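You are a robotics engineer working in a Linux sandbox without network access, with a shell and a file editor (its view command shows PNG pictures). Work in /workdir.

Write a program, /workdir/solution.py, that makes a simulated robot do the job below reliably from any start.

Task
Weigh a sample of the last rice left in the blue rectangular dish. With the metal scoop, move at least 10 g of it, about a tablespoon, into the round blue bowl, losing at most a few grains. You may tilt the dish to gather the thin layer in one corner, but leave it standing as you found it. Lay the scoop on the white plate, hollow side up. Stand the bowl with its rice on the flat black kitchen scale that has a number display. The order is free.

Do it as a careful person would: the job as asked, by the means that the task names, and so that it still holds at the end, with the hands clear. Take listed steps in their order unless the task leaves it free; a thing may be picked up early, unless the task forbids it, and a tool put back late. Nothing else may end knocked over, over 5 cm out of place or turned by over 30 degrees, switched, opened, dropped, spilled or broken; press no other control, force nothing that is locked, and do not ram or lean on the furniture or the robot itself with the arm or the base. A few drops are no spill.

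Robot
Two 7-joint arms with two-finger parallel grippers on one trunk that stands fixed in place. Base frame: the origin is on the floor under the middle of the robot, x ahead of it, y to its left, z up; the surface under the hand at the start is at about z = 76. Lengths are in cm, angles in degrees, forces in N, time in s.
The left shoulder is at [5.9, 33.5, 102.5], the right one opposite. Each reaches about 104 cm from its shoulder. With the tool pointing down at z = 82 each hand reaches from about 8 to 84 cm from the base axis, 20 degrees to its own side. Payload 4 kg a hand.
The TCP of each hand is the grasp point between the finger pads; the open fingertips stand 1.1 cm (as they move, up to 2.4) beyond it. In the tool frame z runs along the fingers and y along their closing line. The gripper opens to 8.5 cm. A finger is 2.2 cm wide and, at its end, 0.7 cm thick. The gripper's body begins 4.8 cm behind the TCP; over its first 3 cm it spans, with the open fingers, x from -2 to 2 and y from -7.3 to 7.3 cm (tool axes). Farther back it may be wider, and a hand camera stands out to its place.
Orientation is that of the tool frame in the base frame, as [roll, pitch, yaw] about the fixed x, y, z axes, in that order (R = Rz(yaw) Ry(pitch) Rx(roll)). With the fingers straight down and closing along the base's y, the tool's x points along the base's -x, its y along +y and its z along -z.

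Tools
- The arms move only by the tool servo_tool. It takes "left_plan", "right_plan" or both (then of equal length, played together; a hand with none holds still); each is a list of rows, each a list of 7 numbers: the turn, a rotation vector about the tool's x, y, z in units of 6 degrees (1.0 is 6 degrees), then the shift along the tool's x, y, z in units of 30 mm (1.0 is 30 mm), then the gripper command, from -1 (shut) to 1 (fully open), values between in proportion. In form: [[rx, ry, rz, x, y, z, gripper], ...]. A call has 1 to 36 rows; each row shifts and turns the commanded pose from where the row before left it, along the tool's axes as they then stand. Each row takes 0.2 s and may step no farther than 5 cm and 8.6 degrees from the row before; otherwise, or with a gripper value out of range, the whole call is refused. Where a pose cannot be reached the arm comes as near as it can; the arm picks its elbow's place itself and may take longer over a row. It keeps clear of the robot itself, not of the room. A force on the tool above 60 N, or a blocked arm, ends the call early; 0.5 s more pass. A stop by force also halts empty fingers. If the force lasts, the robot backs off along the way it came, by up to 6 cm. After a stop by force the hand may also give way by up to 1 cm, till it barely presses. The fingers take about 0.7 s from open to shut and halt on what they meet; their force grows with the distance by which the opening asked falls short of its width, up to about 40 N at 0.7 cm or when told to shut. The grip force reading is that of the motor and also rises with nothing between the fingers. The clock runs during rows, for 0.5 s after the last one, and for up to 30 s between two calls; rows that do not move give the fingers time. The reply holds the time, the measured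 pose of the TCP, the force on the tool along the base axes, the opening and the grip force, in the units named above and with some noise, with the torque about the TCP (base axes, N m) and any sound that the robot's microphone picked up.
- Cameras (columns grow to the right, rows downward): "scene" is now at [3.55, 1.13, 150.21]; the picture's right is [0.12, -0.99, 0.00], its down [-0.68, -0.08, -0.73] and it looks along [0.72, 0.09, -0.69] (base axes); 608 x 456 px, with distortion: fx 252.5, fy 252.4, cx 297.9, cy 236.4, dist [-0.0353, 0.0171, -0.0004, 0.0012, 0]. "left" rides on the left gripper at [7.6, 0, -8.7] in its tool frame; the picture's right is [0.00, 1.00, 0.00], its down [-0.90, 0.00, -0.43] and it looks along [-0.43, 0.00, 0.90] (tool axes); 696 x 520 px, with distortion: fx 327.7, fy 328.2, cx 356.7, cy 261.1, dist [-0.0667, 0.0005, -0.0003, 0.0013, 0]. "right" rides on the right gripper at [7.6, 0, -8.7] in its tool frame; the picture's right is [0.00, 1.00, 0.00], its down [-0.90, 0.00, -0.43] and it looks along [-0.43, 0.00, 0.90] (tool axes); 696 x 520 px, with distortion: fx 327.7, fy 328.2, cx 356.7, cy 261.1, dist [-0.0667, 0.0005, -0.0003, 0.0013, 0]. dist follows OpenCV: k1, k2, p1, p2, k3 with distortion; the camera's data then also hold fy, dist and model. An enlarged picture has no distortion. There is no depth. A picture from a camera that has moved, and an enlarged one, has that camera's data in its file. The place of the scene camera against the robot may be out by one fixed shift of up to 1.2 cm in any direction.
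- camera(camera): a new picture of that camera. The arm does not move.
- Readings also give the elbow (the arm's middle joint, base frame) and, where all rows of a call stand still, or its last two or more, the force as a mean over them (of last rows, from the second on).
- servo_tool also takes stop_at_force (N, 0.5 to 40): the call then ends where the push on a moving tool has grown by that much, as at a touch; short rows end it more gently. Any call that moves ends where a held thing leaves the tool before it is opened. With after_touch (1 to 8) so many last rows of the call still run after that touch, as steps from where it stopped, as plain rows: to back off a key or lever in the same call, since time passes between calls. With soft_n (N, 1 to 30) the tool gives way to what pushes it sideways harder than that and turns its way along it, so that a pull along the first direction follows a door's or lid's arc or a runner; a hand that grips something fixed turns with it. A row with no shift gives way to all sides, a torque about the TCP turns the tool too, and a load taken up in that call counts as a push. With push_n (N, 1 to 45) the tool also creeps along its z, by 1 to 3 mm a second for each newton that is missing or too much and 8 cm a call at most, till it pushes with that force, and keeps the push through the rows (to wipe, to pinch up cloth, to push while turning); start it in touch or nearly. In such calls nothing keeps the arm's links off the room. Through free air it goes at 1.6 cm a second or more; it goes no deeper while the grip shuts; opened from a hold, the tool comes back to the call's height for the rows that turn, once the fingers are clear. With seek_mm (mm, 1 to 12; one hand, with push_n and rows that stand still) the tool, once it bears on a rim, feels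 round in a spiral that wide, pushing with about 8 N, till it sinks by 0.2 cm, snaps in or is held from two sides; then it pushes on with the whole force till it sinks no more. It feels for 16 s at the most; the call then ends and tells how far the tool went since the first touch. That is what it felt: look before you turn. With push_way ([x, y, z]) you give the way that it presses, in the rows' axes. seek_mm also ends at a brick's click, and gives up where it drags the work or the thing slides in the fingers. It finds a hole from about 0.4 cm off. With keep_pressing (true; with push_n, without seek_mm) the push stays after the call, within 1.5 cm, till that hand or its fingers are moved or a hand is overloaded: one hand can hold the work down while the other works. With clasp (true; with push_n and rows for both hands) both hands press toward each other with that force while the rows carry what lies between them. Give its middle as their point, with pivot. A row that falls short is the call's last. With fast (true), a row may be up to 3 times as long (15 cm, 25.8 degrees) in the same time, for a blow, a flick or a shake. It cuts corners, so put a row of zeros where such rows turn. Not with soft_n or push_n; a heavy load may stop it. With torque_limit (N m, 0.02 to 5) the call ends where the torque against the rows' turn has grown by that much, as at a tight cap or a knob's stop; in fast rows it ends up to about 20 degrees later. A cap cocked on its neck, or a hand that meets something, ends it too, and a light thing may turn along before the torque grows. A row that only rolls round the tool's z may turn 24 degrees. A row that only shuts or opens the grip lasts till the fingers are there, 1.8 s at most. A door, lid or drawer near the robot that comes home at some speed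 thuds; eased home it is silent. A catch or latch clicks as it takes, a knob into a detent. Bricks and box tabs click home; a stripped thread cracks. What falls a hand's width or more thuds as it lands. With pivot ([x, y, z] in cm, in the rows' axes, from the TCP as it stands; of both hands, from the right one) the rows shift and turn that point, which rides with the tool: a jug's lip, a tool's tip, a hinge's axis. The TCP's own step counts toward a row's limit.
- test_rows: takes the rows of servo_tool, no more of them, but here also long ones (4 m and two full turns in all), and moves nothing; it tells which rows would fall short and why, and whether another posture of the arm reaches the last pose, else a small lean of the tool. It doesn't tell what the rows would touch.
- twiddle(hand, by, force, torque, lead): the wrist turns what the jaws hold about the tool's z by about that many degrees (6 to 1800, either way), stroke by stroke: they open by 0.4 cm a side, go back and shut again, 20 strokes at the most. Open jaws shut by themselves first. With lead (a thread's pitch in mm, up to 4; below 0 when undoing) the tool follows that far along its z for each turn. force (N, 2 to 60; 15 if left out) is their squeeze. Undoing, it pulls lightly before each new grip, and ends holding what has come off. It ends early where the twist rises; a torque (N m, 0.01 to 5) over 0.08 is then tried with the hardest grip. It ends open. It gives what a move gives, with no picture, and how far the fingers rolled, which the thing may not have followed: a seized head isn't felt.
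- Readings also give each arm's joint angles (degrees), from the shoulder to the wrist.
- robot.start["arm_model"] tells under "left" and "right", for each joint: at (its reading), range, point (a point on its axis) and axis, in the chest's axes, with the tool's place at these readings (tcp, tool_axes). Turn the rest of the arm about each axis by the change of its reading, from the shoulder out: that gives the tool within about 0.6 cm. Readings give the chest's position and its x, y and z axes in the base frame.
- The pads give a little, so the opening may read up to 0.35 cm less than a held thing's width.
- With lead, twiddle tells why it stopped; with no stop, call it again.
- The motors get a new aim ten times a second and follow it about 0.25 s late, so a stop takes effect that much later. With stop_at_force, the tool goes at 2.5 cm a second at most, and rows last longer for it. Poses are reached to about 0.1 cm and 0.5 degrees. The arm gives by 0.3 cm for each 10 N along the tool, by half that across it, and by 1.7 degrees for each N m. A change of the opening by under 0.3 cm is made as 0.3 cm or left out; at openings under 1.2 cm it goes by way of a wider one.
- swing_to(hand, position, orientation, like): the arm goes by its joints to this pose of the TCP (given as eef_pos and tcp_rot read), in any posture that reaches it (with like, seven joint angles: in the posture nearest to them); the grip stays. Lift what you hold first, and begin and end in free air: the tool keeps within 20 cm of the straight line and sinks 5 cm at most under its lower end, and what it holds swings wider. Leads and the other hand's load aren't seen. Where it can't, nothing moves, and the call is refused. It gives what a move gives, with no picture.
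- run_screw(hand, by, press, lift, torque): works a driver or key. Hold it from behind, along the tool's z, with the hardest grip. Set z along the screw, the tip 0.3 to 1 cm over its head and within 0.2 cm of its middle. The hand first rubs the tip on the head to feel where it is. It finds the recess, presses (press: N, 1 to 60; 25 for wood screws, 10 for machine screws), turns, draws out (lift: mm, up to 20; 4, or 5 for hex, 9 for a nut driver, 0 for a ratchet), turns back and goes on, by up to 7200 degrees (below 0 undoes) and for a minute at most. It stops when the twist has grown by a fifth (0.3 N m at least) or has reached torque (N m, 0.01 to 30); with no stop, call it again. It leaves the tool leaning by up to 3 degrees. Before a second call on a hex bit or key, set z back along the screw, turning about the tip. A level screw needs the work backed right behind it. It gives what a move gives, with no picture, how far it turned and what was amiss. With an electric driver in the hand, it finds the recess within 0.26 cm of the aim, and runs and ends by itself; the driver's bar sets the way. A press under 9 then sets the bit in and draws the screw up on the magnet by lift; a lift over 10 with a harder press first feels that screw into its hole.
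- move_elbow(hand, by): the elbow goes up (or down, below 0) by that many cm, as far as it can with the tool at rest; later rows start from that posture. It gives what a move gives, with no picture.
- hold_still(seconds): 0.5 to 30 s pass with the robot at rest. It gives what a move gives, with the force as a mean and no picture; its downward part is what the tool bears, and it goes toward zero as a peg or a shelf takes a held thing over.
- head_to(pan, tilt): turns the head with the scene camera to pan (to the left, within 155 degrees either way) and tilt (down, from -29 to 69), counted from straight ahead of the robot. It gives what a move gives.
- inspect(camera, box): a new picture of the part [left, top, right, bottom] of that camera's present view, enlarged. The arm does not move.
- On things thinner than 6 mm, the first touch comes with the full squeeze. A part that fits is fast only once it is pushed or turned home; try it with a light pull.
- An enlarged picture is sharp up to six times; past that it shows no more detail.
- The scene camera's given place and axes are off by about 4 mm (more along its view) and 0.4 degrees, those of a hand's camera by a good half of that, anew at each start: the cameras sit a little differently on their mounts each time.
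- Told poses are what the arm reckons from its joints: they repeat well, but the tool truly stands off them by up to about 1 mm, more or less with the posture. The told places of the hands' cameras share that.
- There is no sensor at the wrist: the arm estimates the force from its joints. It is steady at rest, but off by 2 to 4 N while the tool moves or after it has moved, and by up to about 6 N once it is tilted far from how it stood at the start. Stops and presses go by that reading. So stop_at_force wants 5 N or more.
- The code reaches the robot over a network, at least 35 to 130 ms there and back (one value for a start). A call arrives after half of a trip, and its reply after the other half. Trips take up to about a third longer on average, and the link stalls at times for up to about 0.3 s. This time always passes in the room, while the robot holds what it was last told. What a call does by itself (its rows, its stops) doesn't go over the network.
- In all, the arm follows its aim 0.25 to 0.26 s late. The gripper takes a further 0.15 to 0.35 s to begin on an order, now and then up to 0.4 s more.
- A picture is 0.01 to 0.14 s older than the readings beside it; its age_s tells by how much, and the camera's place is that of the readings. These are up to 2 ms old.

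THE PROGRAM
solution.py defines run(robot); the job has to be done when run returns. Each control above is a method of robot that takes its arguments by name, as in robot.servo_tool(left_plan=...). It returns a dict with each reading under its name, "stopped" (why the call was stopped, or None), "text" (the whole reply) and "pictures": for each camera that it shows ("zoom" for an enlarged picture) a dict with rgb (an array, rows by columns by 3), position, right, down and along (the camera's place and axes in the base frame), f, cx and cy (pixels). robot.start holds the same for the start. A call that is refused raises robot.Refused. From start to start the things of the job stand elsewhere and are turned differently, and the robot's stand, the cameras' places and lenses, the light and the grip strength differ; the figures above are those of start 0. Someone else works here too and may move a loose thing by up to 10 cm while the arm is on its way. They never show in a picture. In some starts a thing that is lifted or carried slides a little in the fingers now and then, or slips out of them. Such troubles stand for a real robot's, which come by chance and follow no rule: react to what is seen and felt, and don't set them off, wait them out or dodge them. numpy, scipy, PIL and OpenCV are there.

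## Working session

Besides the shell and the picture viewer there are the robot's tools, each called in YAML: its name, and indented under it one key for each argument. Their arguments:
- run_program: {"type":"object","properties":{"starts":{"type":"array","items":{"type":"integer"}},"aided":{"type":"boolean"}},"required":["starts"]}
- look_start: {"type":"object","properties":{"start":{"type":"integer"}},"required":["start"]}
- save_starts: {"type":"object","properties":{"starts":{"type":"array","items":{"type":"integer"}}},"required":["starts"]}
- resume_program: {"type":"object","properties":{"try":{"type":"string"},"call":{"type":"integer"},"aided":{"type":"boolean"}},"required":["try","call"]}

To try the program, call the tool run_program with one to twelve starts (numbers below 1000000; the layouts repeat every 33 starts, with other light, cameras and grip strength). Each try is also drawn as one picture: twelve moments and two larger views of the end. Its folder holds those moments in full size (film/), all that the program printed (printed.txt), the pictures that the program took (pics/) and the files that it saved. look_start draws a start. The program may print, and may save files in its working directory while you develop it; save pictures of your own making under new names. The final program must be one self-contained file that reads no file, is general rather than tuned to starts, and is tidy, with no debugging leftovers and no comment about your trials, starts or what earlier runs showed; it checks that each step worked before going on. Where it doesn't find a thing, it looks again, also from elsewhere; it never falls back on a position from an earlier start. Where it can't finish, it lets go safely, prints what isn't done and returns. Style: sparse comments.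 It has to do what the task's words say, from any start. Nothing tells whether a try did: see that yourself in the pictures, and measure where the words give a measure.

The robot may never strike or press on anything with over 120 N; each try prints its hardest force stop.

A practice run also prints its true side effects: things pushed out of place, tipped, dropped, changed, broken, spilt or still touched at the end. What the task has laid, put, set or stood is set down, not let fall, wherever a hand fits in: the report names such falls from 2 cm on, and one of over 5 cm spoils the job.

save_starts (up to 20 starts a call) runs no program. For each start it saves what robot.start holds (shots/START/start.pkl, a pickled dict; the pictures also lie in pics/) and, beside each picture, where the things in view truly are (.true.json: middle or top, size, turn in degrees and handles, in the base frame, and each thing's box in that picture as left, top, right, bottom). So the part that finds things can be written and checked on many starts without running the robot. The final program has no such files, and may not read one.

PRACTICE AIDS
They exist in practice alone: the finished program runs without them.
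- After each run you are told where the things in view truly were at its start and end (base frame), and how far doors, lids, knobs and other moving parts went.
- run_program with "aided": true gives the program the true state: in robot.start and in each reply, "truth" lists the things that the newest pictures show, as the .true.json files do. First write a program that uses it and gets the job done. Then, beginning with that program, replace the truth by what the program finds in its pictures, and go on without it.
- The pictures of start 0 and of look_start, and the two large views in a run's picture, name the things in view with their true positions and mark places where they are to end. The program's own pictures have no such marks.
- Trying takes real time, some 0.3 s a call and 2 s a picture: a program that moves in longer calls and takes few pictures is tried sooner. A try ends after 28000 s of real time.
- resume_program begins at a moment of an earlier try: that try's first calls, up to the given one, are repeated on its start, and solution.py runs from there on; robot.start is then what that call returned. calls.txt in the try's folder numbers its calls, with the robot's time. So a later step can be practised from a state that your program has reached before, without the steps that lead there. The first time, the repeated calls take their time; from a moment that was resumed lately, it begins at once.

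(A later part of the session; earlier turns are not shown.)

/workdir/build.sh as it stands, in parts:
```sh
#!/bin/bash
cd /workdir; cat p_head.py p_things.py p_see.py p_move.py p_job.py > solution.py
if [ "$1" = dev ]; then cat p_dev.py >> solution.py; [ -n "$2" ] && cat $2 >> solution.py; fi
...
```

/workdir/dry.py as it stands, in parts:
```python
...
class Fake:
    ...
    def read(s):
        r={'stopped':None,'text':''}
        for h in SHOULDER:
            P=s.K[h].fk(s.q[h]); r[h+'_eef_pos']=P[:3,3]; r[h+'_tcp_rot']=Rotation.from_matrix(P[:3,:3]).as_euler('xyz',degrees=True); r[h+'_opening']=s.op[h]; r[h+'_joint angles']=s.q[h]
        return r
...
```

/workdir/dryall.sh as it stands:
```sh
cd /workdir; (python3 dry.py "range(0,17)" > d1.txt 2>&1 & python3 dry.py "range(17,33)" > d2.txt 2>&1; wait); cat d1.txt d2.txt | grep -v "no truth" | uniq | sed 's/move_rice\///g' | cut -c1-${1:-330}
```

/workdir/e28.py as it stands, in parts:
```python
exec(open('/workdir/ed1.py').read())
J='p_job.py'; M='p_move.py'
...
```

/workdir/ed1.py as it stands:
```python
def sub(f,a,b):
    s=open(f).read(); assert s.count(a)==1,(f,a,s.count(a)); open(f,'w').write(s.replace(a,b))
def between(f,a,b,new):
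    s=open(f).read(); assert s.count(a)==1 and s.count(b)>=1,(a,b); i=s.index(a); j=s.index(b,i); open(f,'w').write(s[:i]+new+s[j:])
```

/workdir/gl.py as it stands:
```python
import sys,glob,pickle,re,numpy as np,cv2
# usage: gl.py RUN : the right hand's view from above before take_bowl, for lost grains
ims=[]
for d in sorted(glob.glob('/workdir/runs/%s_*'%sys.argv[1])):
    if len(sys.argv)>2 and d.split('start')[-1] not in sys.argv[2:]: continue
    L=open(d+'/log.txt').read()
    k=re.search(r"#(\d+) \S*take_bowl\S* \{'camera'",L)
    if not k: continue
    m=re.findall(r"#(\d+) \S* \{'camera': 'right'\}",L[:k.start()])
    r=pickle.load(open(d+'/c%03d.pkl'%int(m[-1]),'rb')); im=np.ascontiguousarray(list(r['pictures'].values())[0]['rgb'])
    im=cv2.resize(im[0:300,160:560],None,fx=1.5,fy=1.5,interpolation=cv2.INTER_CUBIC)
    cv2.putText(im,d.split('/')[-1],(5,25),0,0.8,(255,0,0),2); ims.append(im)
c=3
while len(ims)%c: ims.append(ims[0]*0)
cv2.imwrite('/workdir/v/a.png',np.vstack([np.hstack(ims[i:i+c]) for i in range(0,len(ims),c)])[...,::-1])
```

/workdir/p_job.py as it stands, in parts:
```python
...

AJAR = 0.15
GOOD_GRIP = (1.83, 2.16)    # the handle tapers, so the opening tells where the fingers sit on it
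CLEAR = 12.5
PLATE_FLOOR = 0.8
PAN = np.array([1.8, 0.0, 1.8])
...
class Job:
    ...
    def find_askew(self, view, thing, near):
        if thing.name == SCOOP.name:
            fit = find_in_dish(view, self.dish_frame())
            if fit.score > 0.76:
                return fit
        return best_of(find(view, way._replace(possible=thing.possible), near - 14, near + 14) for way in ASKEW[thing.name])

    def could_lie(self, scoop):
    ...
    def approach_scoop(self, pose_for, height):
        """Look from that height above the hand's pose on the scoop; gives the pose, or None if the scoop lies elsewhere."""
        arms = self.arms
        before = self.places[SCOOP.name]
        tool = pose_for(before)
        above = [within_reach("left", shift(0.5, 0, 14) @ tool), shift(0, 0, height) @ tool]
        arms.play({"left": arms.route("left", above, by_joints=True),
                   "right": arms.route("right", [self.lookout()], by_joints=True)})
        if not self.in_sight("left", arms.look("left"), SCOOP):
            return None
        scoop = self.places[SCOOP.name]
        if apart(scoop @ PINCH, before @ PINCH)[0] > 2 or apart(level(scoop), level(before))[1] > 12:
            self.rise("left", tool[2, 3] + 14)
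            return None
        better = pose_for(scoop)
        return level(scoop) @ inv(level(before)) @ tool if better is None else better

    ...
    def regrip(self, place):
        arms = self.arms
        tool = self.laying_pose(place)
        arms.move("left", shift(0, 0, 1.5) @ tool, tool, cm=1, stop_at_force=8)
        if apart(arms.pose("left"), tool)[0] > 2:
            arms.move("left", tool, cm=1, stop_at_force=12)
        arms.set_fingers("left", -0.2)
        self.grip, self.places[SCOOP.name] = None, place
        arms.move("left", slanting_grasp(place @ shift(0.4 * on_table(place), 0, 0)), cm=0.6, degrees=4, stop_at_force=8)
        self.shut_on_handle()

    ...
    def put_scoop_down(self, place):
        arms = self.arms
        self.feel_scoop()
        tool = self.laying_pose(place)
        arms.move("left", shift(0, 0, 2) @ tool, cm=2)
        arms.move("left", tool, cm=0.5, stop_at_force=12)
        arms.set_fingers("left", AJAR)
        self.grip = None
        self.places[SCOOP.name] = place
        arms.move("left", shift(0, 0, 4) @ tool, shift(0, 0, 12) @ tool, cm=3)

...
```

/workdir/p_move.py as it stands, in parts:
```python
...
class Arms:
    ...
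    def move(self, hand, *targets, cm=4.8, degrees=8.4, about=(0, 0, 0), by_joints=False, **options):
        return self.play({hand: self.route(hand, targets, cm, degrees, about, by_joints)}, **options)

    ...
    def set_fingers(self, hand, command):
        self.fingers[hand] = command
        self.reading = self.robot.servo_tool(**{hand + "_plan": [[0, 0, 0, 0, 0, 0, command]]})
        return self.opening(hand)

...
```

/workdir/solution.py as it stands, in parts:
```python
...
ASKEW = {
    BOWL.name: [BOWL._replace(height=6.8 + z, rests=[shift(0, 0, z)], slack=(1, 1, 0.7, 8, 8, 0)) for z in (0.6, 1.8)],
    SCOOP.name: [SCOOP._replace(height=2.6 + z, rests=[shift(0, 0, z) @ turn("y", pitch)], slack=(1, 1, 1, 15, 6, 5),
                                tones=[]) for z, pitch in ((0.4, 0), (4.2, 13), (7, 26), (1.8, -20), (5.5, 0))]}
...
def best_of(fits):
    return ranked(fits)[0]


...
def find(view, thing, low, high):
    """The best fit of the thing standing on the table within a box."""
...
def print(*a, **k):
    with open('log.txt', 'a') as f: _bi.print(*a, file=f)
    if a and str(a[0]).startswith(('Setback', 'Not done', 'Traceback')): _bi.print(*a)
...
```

```bash
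cd /workdir && mkdir -p bak029 && cp p_*.py bak029/ && grep -n "PLATE_FLOOR\|AJAR\|-0.2)" p_job.py && python3 - <<'E'
exec(open('/workdir/ed1.py').read())
sub('p_job.py','AJAR = 0.15\n','AJAR, OFF_HANDLE = 0.15, -0.15\n')
sub('p_job.py','PLATE_FLOOR = 0.8','PLATE_FLOOR = 1.0')
sub('p_job.py','''        arms.move("left", tool, cm=0.5, stop_at_force=12)
        arms.set_fingers("left", AJAR)''','''        arms.move("left", tool, cm=0.5, stop_at_force=12)
        arms.set_fingers("left", OFF_HANDLE)''')
sub('p_job.py','arms.set_fingers("left", -0.2)','arms.set_fingers("left", OFF_HANDLE)')
E
cat p_see.py; cat build.sh
```

```text
3:AJAR = 0.15
6:PLATE_FLOOR = 0.8
244:        arms.fingers["left"] = AJAR
293:        arms.set_fingers("left", -0.2)
413:        arms.set_fingers("left", AJAR)
420:        options = [standing(x, y, yaw) @ shift(-4.8, 0, PLATE_FLOOR) @ LYING[0] for yaw in range(-70, 11, 10)]
615:        arms.fingers["right"] = AJAR
666:        arms.set_fingers("right", AJAR)
694:                if arms.fingers[hand] < AJAR:
695:                    arms.set_fingers(hand, AJAR)
# ---------------------------------------------------------------- seeing

Fit = namedtuple("Fit", "pose score seen")
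GRAINY = 0.3


class View:
    """A picture, its camera, and which pixels are not covered by the hand or what it holds."""

    def __init__(self, picture):
        self.rgb = np.asarray(picture["rgb"])
        self.eye = np.array(picture["position"], float)
        self.axes = np.array([picture["right"], picture["down"], picture["along"]], float)
        self.focal = np.array([picture["f"], picture.get("fy", picture["f"])])
        self.centre = np.array([picture["cx"], picture["cy"]])
        self.dist = picture.get("dist", [0] * 5)
        smooth = cv2.GaussianBlur(self.rgb.astype(np.float32), (0, 0), 0.9) + 14
        light = np.log(smooth.mean(2))
        self.channels = {"light": light, "crisp": light - cv2.GaussianBlur(light, (0, 0), 3.5),
                         "dark blue": np.log(smooth[..., 2] / smooth[..., 0]) - 0.6 * light}
        self.whiteness = np.log(smooth.min(2) / np.percentile(smooth[::4, ::4].min(2), 90)).astype(np.float32)
        self.free = np.zeros(self.rgb.shape[:2], np.float32)
        self.free[4:-4, 4:-4] = 1

    def project(self, points):
        p = (np.asarray(points, float) - self.eye) @ self.axes.T
        depth = np.maximum(p[..., 2], 0.5)
        x, y = p[..., 0] / depth, p[..., 1] / depth
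        k1, k2, p1, p2, k3 = self.dist
        r2 = np.minimum(x * x + y * y, 3.0)
        radial = 1 + r2 * (k1 + r2 * (k2 + r2 * k3))
        return np.stack([x * radial + 2 * p1 * x * y + p2 * (r2 + 2 * x * x),
                         y * radial + 2 * p2 * x * y + p1 * (r2 + 2 * y * y)], -1) * self.focal + self.centre

    def hide(self, points, margin=0):
        hull = cv2.convexHull(np.clip(self.project(points), -4000, 4000).astype(np.int32))
        cv2.fillConvexPoly(self.free, hull, 0)
        if margin:
            cv2.polylines(self.free, [hull], True, 0, 2 * margin)

    def hide_glare(self):
        glare = (cv2.blur(self.rgb.min(2), (3, 3)) > 247).astype(np.uint8)
        self.free[cv2.erode(glare, np.ones((9, 9))) > 0] = 0


def sample(image, uv):
    uv = np.asarray(uv, np.float32)
    if uv.ndim == 2:
        return sample(image, uv[None])[0]
    return cv2.remap(image, uv[..., 0], uv[..., 1], cv2.INTER_LINEAR)


def outline(thing, pose, eye):
    """Points on the thing's outlines, their directions and their signs, in the thing's own frame."""
    curves = thing.curves(apply(inv(pose), eye))
    return (np.vstack([c for c, _ in curves]), np.vstack([np.gradient(c, axis=0) for c, _ in curves]),
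            np.concatenate([np.full(len(c), sign) for c, sign in curves]))


def edge_profiles(view, thing, pose, reach):
    """How much each spot within reach pixels across the outline looks like an edge with a smooth side."""
    points, along, sign = outline(thing, pose, view.eye)
    uv = view.project(apply(pose, points))
    tangent = view.project(apply(pose, points + 0.1 * along)) - uv
    tangent /= norm(tangent, axis=1)[:, None] + 1e-9
    normal = np.c_[-tangent[:, 1], tangent[:, 0]]
    offsets = np.arange(-reach - 11.5, reach + 11.51, 0.5)
    across = uv[:, None] + normal[:, None] * offsets[:, None]
    values = np.mean([sample(view.channels[thing.channel], across + k * tangent[:, None]) for k in (-2, 0, 2)], 0)
    step = (values[:, 6:] - values[:, :-6]) / thing.contrast
    rough = cv2.blur(np.abs(step), (15, 1))
    rough = np.minimum(rough[:, 7:-33], rough[:, 33:-7])
    step = np.where(sign[:, None] == 0, np.abs(step), np.maximum(step * sign[:, None], 0))[:, 20:-20]
    step *= np.clip(0.5 * step / (rough + 1e-6) - 0.8, 0, 1) * (sample(view.free, across[:, 23:-23]) > 0.99)
    return points, uv, normal, offsets[23:-23], step


def judge(view, thing, pose):
    """The share of the visible outline that has an edge right on it."""
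    near = max(1, round(thing.rough * view.focal[0] / norm(view.eye - pose[:3, 3])))
    _, uv, _, _, step = edge_profiles(view, thing, pose, near)
    visible = sample(view.free, uv) > 0.99
    hits = np.minimum(step.max(1), 1)[visible].sum()
    return Fit(pose, hits / (0.75 * visible.sum() + 0.25 * len(uv)), visible.mean())


def refine(view, thing, pose, frame, slack, reaches):
    """Move the pose onto the edges; slack is the expected error along and about the axes of frame."""
    slack = np.array(slack, float)
    local = inv(frame) @ pose
    x = np.zeros(6)
    loose = np.flatnonzero(slack)
    for reach in reaches:
        pose = frame @ motion(x) @ local
        points, uv, normal, offsets, step = edge_profiles(view, thing, pose, reach)
        best = ((np.minimum(step, 1) + 0.3 * np.sqrt(step)) * np.exp(-0.5 * (offsets / reach) ** 2)).argmax(1)
        strength = np.clip(step[np.arange(len(best)), best], 0, 1) ** 2
        moved = [view.project(apply(frame @ motion(x + 0.01 * np.eye(6)[k]) @ local, points)) for k in loose]
        J = np.stack([((m - uv) * normal).sum(1) / 0.01 for m in moved], 1)
        change = np.zeros(len(loose))
        for _ in range(4):
            weight = 0.2 * strength / (1 + ((offsets[best] - J @ change) / max(1.0, 0.3 * reach)) ** 2)
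            change = np.linalg.solve((J.T * weight) @ J + np.diag(slack[loose] ** -2),
                                     (J.T * weight) @ offsets[best] - x[loose] / slack[loose] ** 2)
        x[loose] += change
    return judge(view, thing, frame @ motion(x) @ local)


def proposals(view, thing, low, high, count):
    """Likely places on the table within a box: a search of the outline in the picture laid flat."""
    cell, pad, bins = 0.4, 40, 24
    z = TABLE + thing.height
    xs, ys = (np.arange(a - pad * cell, b + (pad + 1) * cell, cell / 2) for a, b in zip(low, high))
    uv = view.project(np.stack(np.broadcast_arrays(xs[:, None], ys[None, :], z), -1))
    flat = sample(view.channels[thing.channel], uv)
    free = cv2.erode(sample(view.free, uv), np.ones((3, 3)))
    gx, gy = (cv2.Sobel(flat, -1, *d) / (4 * thing.contrast) for d in ((0, 1), (1, 0)))
    size, angle = cv2.cartToPolar(gx, gy)
    size = np.minimum(size, 1) * (free > 0.99)
    direction = np.round(angle * bins / (2 * np.pi)).astype(np.int16) % bins
    maps = np.array([cv2.dilate(size * (direction == k), np.ones((4, 4)))[::2, ::2] for k in range(bins)])
    maps = np.maximum(maps, 0.8 * np.maximum(np.roll(maps, 1, 0), np.roll(maps, -1, 0)))
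    if thing.name == SCOOP.name:
        maps = np.maximum(maps, np.roll(maps, bins // 2, 0))
    maps -= maps.mean(0)
    maps[:, free[::2, ::2] < 0.99] = 0.2
    nx, ny = maps.shape[1] - 2 * pad, maps.shape[2] - 2 * pad
    middle = (np.array(low) + high) / 2
    best, best_yaw = np.full((nx, ny), -1.0, np.float32), np.zeros((nx, ny))
    for yaw in thing.yaws:
        pose = standing(*middle, yaw) @ thing.rests[0]
        points, along, sign = (a[::2] for a in outline(thing, pose, view.eye))
        rays = apply(pose, points) - view.eye
        cells = (view.eye[:2] + rays[:, :2] * (z - view.eye[2]) / rays[:, 2:] - middle) / cell
        cells = np.clip(np.round(cells).astype(int) + pad, 0, 2 * pad)
        along = along @ pose[:3, :3].T
        rising = np.arctan2(-along[:, 0], along[:, 1]) + np.pi * (sign < 0)
        total = np.zeros((nx, ny), np.float32)
        for (i, j), k in zip(cells, np.round(rising * bins / (2 * np.pi)).astype(int) % bins):
            total += maps[k, i:i + nx, j:j + ny]
        best_yaw[total > best] = yaw
        best = np.maximum(best, total)
    found = []
    for _ in range(count):
        i, j = np.unravel_index(best.argmax(), best.shape)
        found.append(standing(low[0] + i * cell, low[1] + j * cell, best_yaw[i, j]))
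        best[max(0, i - 2):i + 3, max(0, j - 2):j + 3] = -1
    return found


def ranked(fits):
    return sorted(fits, key=lambda fit: -fit.score)


def best_of(fits):
    return ranked(fits)[0]


def fit_on_table(view, thing, guess, reaches=(0.6, 0.45, 0.3, 0.2, 0.1)):
    place = level(guess)
    pixels = view.focal[0] / norm(view.eye - place[:3, 3])
    reaches = [max(2, round(cm * pixels)) for cm in reaches]
    fit = best_of(refine(view, thing, place @ rest, place @ shift(0, 0, 2 + rest[2, 3]), thing.slack, reaches)
                  for rest in thing.rests)
    return fit._replace(score=fit.score * tone_match(view, thing, fit.pose) * thing.possible(fit.pose))


def tone_match(view, thing, pose):
    """Falls from 1 to 0 as more of what should be white looks dark, or the other way round."""
    wrong = [0]
    for points, white in thing.tones:
        uv = view.project(apply(pose, points))
        seen = sample(view.free, uv) > 0.99
        bright = sample(view.whiteness, uv) > -0.7
        wrong.append(np.count_nonzero(seen & (bright != white)) / (0.7 * seen.sum() + 0.3 * len(seen)))
    return np.clip(1.6 - 2 * max(wrong), 0, 1)


def fit_nearby(view, thing, best):
    """The scoop's shadow and highlights run alongside its true edges, so poses beside a fit are tried too."""
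    for sides, angles in (((-2, -1, 0, 1, 2), (-12, -6, 0, 6, 12)), ((-0.4, 0, 0.4), (-3, 0, 3))):
        middle = level(best.pose) @ shift(6, 0, 0)
        nearby = [middle @ shift(0, side, 0) @ turn("z", a) @ shift(-6, 0, 0) for side in sides for a in angles]
        best = best_of([best] + [fit_on_table(view, thing, guess, (0.45, 0.3, 0.2, 0.1)) for guess in nearby])
    return best


def find(view, thing, low, high):
    """The best fit of the thing standing on the table within a box."""
    fits = [fit_on_table(view, thing, guess) for guess in proposals(view, thing, low, high, 8)]
    best = best_of(fits)
    if thing.name != SCOOP.name:
        return best
    rival = best_of([fit for fit in fits if apart(fit.pose, best.pose)[0] > 4] or fits)
    return best_of(fit_nearby(view, thing, fit) for fit in (best, rival))


def find_in_dish(view, dish):
    """Rice defeats the search above, so every way in which the scoop can lie along the dish is tried."""
    upright = SCOOP_IN_DISH._replace(rests=SCOOP_IN_DISH.rests[:1])
    fits = ranked(fit_on_table(view, upright, dish @ shift(x, y, 0) @ turn("z", yaw), (0.9, 0.6, 0.3))
                  for x in (-8, -6.2, -4.4) for y in np.linspace(-6, 6, 11) for yaw in range(-20, 21, 8))
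    return fit_nearby(view, SCOOP_IN_DISH, best_of(fit_on_table(view, SCOOP_IN_DISH, fit.pose) for fit in fits[:8]))


def box_corners(xs, ys, zs):
    return np.array([(x, y, z) for x in xs for y in ys for z in zs], float)


def hide_fingers(view, tool, opening):
    view.free[-60:] = 0
    half = opening / 2
    tip = 2.4 - 1.3 * (opening / 8.5) ** 2
    for side in (1, -1):
        pad = box_corners((-1.1, 1.1), (half, half + 0.8), [tip])
        joint = box_corners((-1.4, 1.4), (half, half + 1.5), [tip - 4.0])
        link = box_corners((-1.9, 1.9), (half - 0.3, half + 1.5), [tip - 5.2])
        knuckle = box_corners((-1.9, 1.9), (half, half + 3.6), [tip - 6.5])
        body = box_corners((-2.0, 2.0), (0.5, 7.3), [-6.5])
        for a, b in ((pad, joint), (joint, link), (link, knuckle), (knuckle, body)):
            view.hide(apply(tool, np.vstack([a, b]) * [1, side, 1]), 8)


def varied(pose, pivot, moves):
    return [pose @ pivot @ motion(move) @ inv(pivot) for move in moves]


def fit_held_scoop(view, expected, margin):
    """The scoop at its expected pose, or sagged, twisted or slid in the fingers if that scores a margin better."""
    def settle(pose, moves, reaches):
        return [refine(view, SCOOP, start, start @ PINCH, [0.7, 0.15, 0.5, 6, 6, 1.5], reaches)
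                for start in varied(pose, PINCH, moves)]

    def sagged(x, z, twist, sag):
        """It sags about the handle's thick end, behind the pinch."""
        return x - 0.025 * max(sag, 0), 0, z - 0.055 * max(sag, 0), twist, sag, 0

    likely = [sagged(x, 0, 0, sag) for x in (-0.8, 0, 0.8) for sag in range(-18, 31, 6)]
    unlikely = [sagged(x, z, twist, sag) for x, z in ((-1.5, 0), (1.5, 0), (0, -1), (0, 0)) for twist in (-35, 0, 35)
                for sag in range(-21, 36, 7)]
    nudges = [sign * np.array(move) for sign in (-1, 1) for move in
              [(0.4, 0, 0, 0, 0, 0), (0, 0, 0.4, 0, 2, 0), (0, 0, 0, 7, 0, 0), (0, 0, 0, 0, 3, 0)]]
    same, = settle(expected, [np.zeros(6)], (5, 3, 2))
    fits = [same._replace(score=same.score + margin * (same.score > 0.6))]
    for moves, good in ((likely, 0.95), (unlikely, 0.7)):
        if best_of(fits).score < good:
            for fit in ranked(settle(expected, moves, (14, 9, 6, 4, 3)))[:3]:
                for _ in range(2):
                    fit = best_of([fit] + settle(fit.pose, nudges, (7, 5, 3, 2)))
                fits.append(fit)
    return best_of(fits)


def fit_held_bowl(view, expected):
    moves = [(0, 0, z, roll, sag, 0) for z in (0, -0.8) for roll in (-12, 0, 12) for sag in range(-4, 29, 6)]
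    return best_of(refine(view, BOWL, start, start @ RIM, [0.3, 0.7, 0.7, 5, 6, 0], (30, 20, 12, 8, 5, 3))
                   for start in varied(expected, RIM, moves))


def grain_area(view, frame, half_x, half_y, inside):
    """Square cm of grainy texture on the frame's xy plane, counted where inside(x, y) holds."""
    cell = 0.06
    x, y = np.meshgrid(np.arange(-half_x, half_x, cell), np.arange(-half_y, half_y, cell), indexing="ij")
    uv = view.project(apply(frame, np.stack([x, y, 0 * x], -1)))
    flat = cv2.GaussianBlur(sample(view.channels["light"], uv), (0, 0), 1.0)
    gx, gy = (cv2.Sobel(flat, -1, *d) / (8 * cell) for d in ((1, 0), (0, 1)))
    a, b, c = (cv2.GaussianBlur(m, (0, 0), 0.25 / cell) for m in (gx * gx, gx * gy, gy * gy))
    weaker = np.sqrt(np.maximum((a + c) / 2 - np.hypot((a - c) / 2, b), 0))
    return np.count_nonzero((weaker > GRAINY) & inside(x, y)) * cell ** 2


#!/bin/bash
cd /workdir; cat p_head.py p_things.py p_see.py p_move.py p_job.py > solution.py
if [ "$1" = dev ]; then cat p_dev.py >> solution.py; [ -n "$2" ] && cat $2 >> solution.py; fi
python3 -m py_compile solution.py && wc -l solution.py
```

```bash
cd /workdir && python3 gl.py 029; ls -la v/a.png
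```

```text
-rw-r--r-- 1 agent agent 4441269 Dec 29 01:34 v/a.png
```

View /workdir/v/a.png

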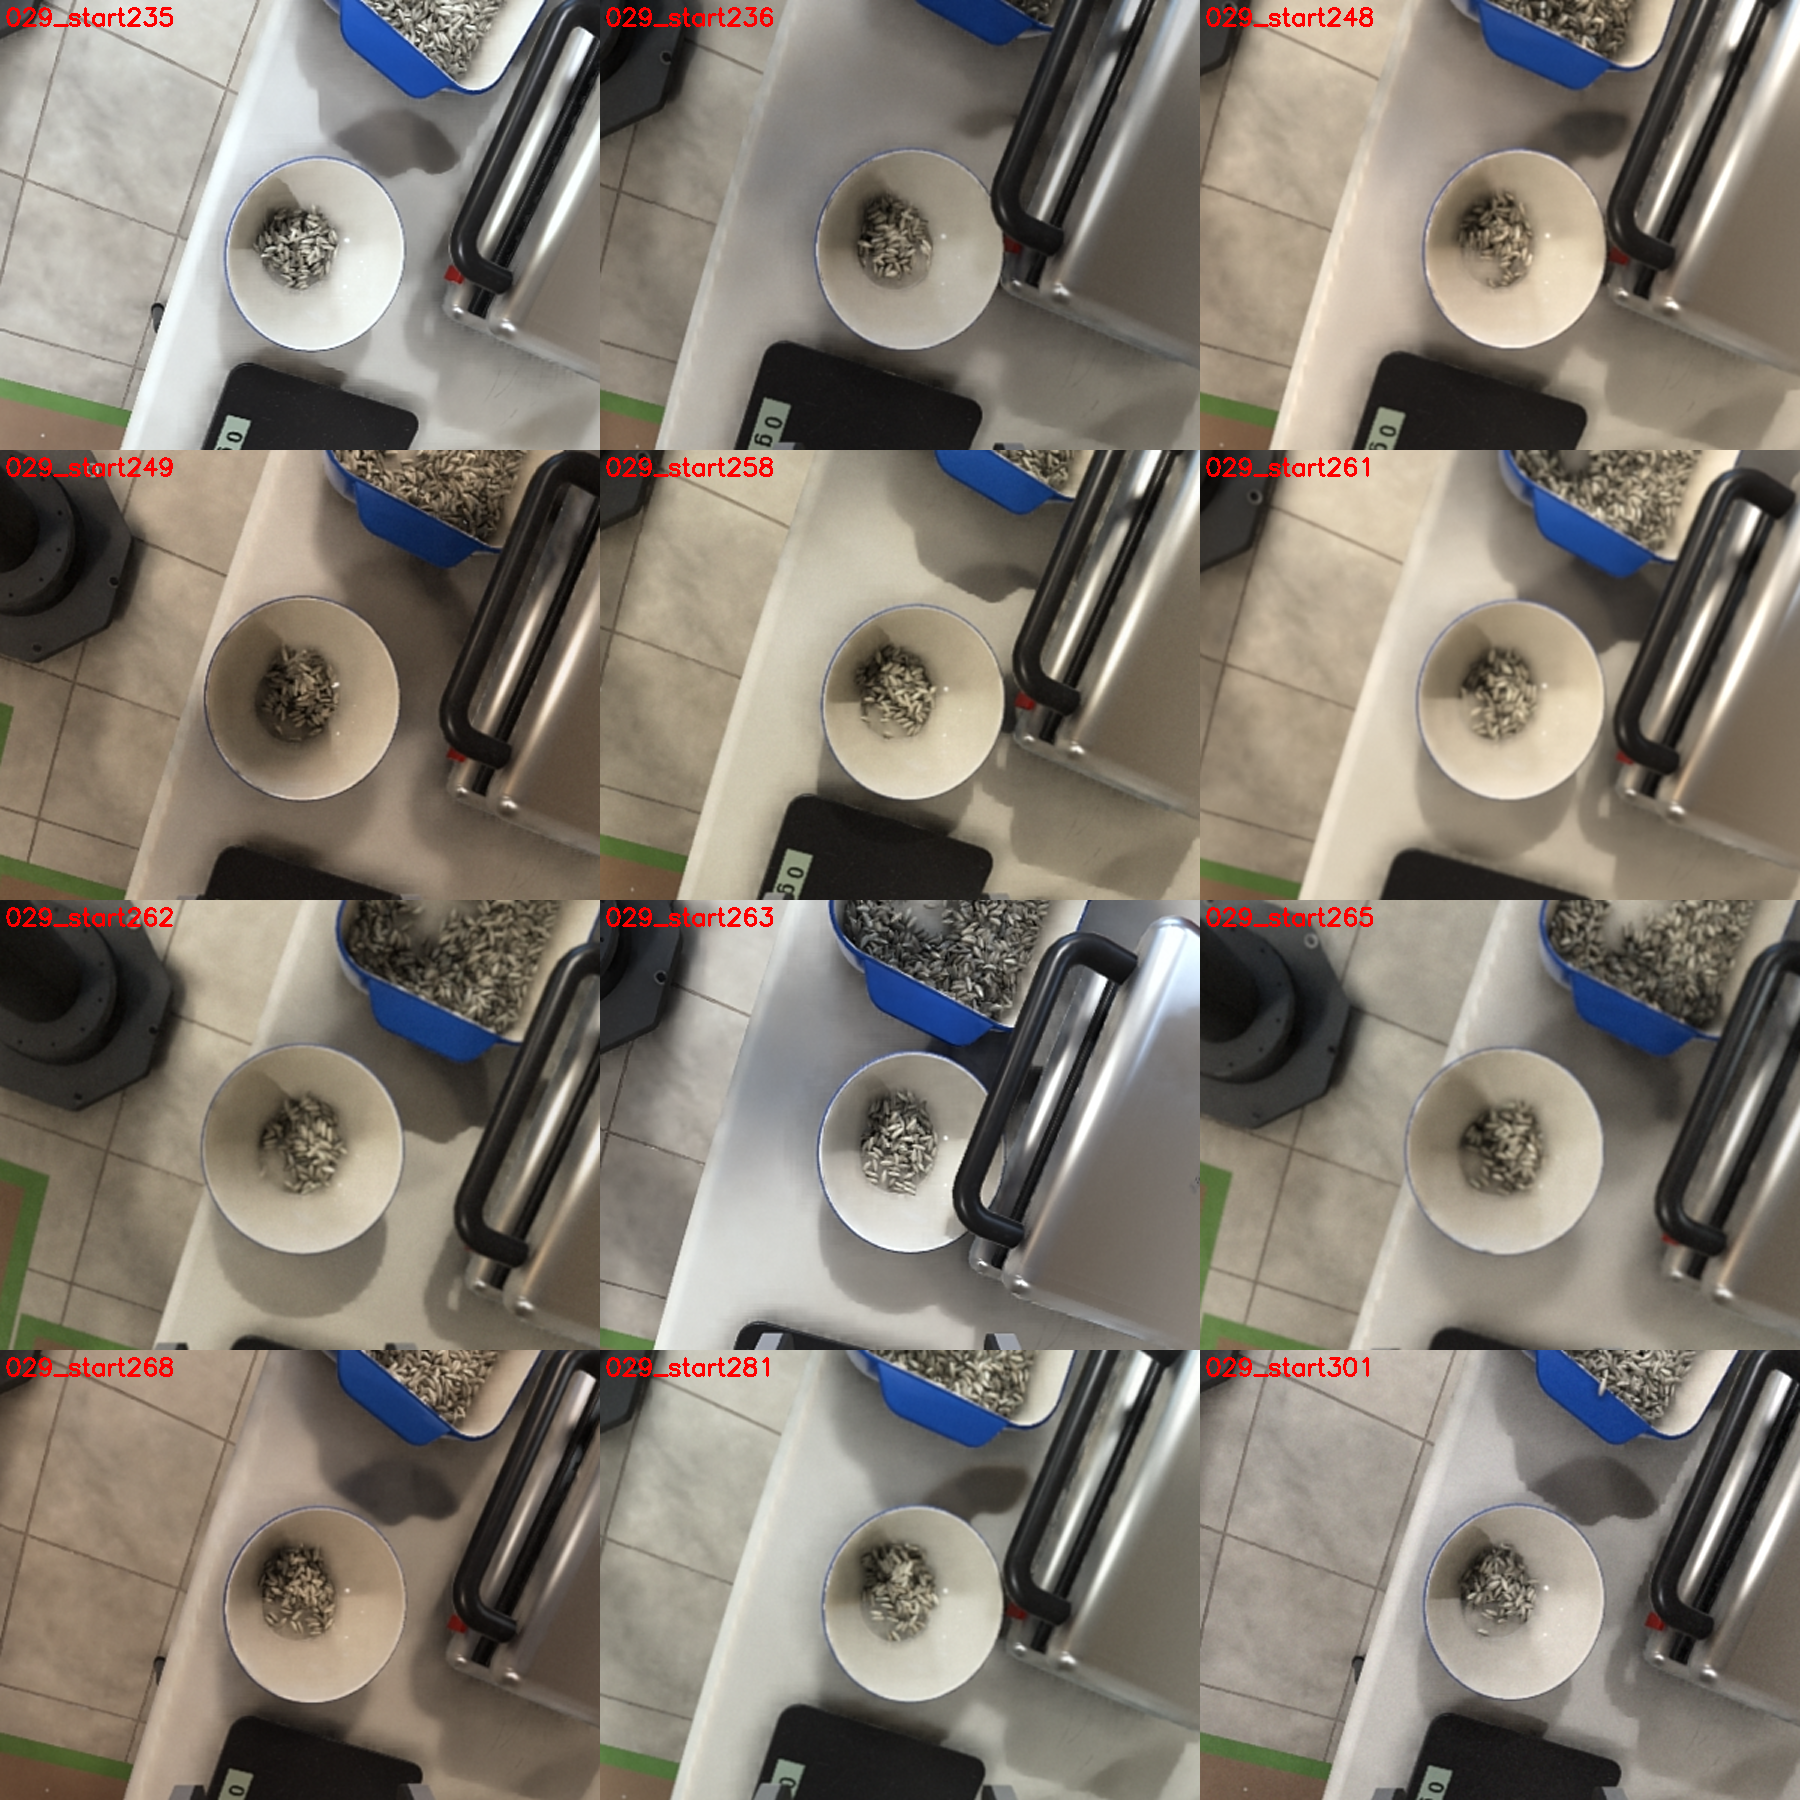

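```bash
cd /workdir && ./build.sh && python3 - <<'E'
import ast,re,collections
src=open('solution.py').read(); t=ast.parse(src)
cnt=collections.Counter(re.findall(r'[A-Za-z_]\w*',src))
names=set()
for n in ast.walk(t):
    if isinstance(n,(ast.FunctionDef,ast.ClassDef)): names.add(n.name)
    if isinstance(n,ast.Name) and isinstance(n.ctx,ast.Store): names.add(n.id)
    if isinstance(n,ast.Attribute) and isinstance(n.ctx,ast.Store): names.add(n.attr)
    if isinstance(n,ast.alias): names.add((n.asname or n.name).split('.')[0])
print('once:',[n for n in names if cnt[n]<2])
for f in ast.walk(t):
    if isinstance(f,ast.FunctionDef):
        st={n.id for n in ast.walk(f) if isinstance(n,ast.Name) and isinstance(n.ctx,ast.Store)}|{a.arg for a in f.args.args}
        ld={n.id for n in ast.walk(f) if isinstance(n,ast.Name) and isinstance(n.ctx,ast.Load)}
        u=st-ld-{'_','self'}
        if u: print(f.name,u)
loads={n.attr for n in ast.walk(t) if isinstance(n,ast.Attribute) and isinstance(n.ctx,ast.Load)}
print('attrs never read',{n.attr for n in ast.walk(t) if isinstance(n,ast.Attribute) and isinstance(n.ctx,ast.Store)}-loads)
print('max line',max(map(len,src.splitlines())), [i+1 for i,l in enumerate(src.splitlines()) if len(l)>122])
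print(re.findall(r'open\(|pickle|truth|aided|import os',src))
E
grep -n "#" solution.py | cut -c1-170; bash dryall.sh | grep -c 'Setback\|Not done\|Error'
```

```text
1383 solution.py
once: []
attrs never read set()
max line 124 [770, 865]
[]
19:# ---------------------------------------------------------------- geometry
95:# ---------------------------------------------------------------- the things
97:# curves(eye) gives the outlines as seen from that point, each with the sign of the step in `channel`
98:# from its left to its right side (0: either). `contrast` is the step that counts as a full edge, `rough`
99:# the outline's error, `rests` the poses in which the thing lies on the table and `slack` how far they may
100:# be off. `tones` lists sets of points that have to look white (True) or dark (False), and possible(pose)
101:# rules out poses that the thing cannot have.
119:# Scoop frame: origin under the back plate, x toward the lip, z out of the hollow.
155:# How the bowl and the scoop may lie when they do not rest on the bare table.
164:# ---------------------------------------------------------------- seeing
435:# ---------------------------------------------------------------- moving
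641:# ---------------------------------------------------------------- the job
644:GOOD_GRIP = (1.83, 2.16)    # the handle tapers, so the opening tells where the fingers sit on it
655:# One stroke: the lip's place along the dish, its height over the table, and the scoop's pitch.
660:# Square cm of visible rice: worth a trip to the bowl, a fair load, carried in all, and in the bowl for over 10 g.
710:        self.hints = []             # weak fits during a search; they count where several views agree
711:        self.unmoved = None         # the thing that a search has just found in its old place
712:        self.grip = None            # the scoop's pose in the left hand
715:        self.unseen = False         # the last look could not tell how the scoop sits
717:        self.hold = None            # the bowl's pose in the right hand
725:    # ---- finding things
833:    # ---- taking the scoop
1026:    # ---- putting the scoop down
1077:    # ---- scooping and pouring
1233:    # ---- the bowl
1321:    # ---- setbacks
0
```

```bash
cd /workdir && python3 - <<'E'
exec(open('/workdir/ed1.py').read())
sub('p_job.py','''        return best_of(find(view, way._replace(possible=thing.possible), near - 14, near + 14) for way in ASKEW[thing.name])''','''        return best_of(find(view, way._replace(possible=thing.possible), near - 14, near + 14)
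                       for way in ASKEW[thing.name])''')
sub('p_job.py','''"""Look from that height above the hand's pose on the scoop; gives the pose, or None if the scoop lies elsewhere."""''','''"""Look from that height above the hand's pose on the scoop; gives the pose, or None if the scoop has moved."""''')
E
./build.sh; awk 'length>121{print FILENAME": "FNR}' solution.py; md5sum solution.py; cp solution.py final_candidate1.py
```

```text
1384 solution.py
6ceaa10774365b45e87f4b76d9ee18cc  solution.py
```

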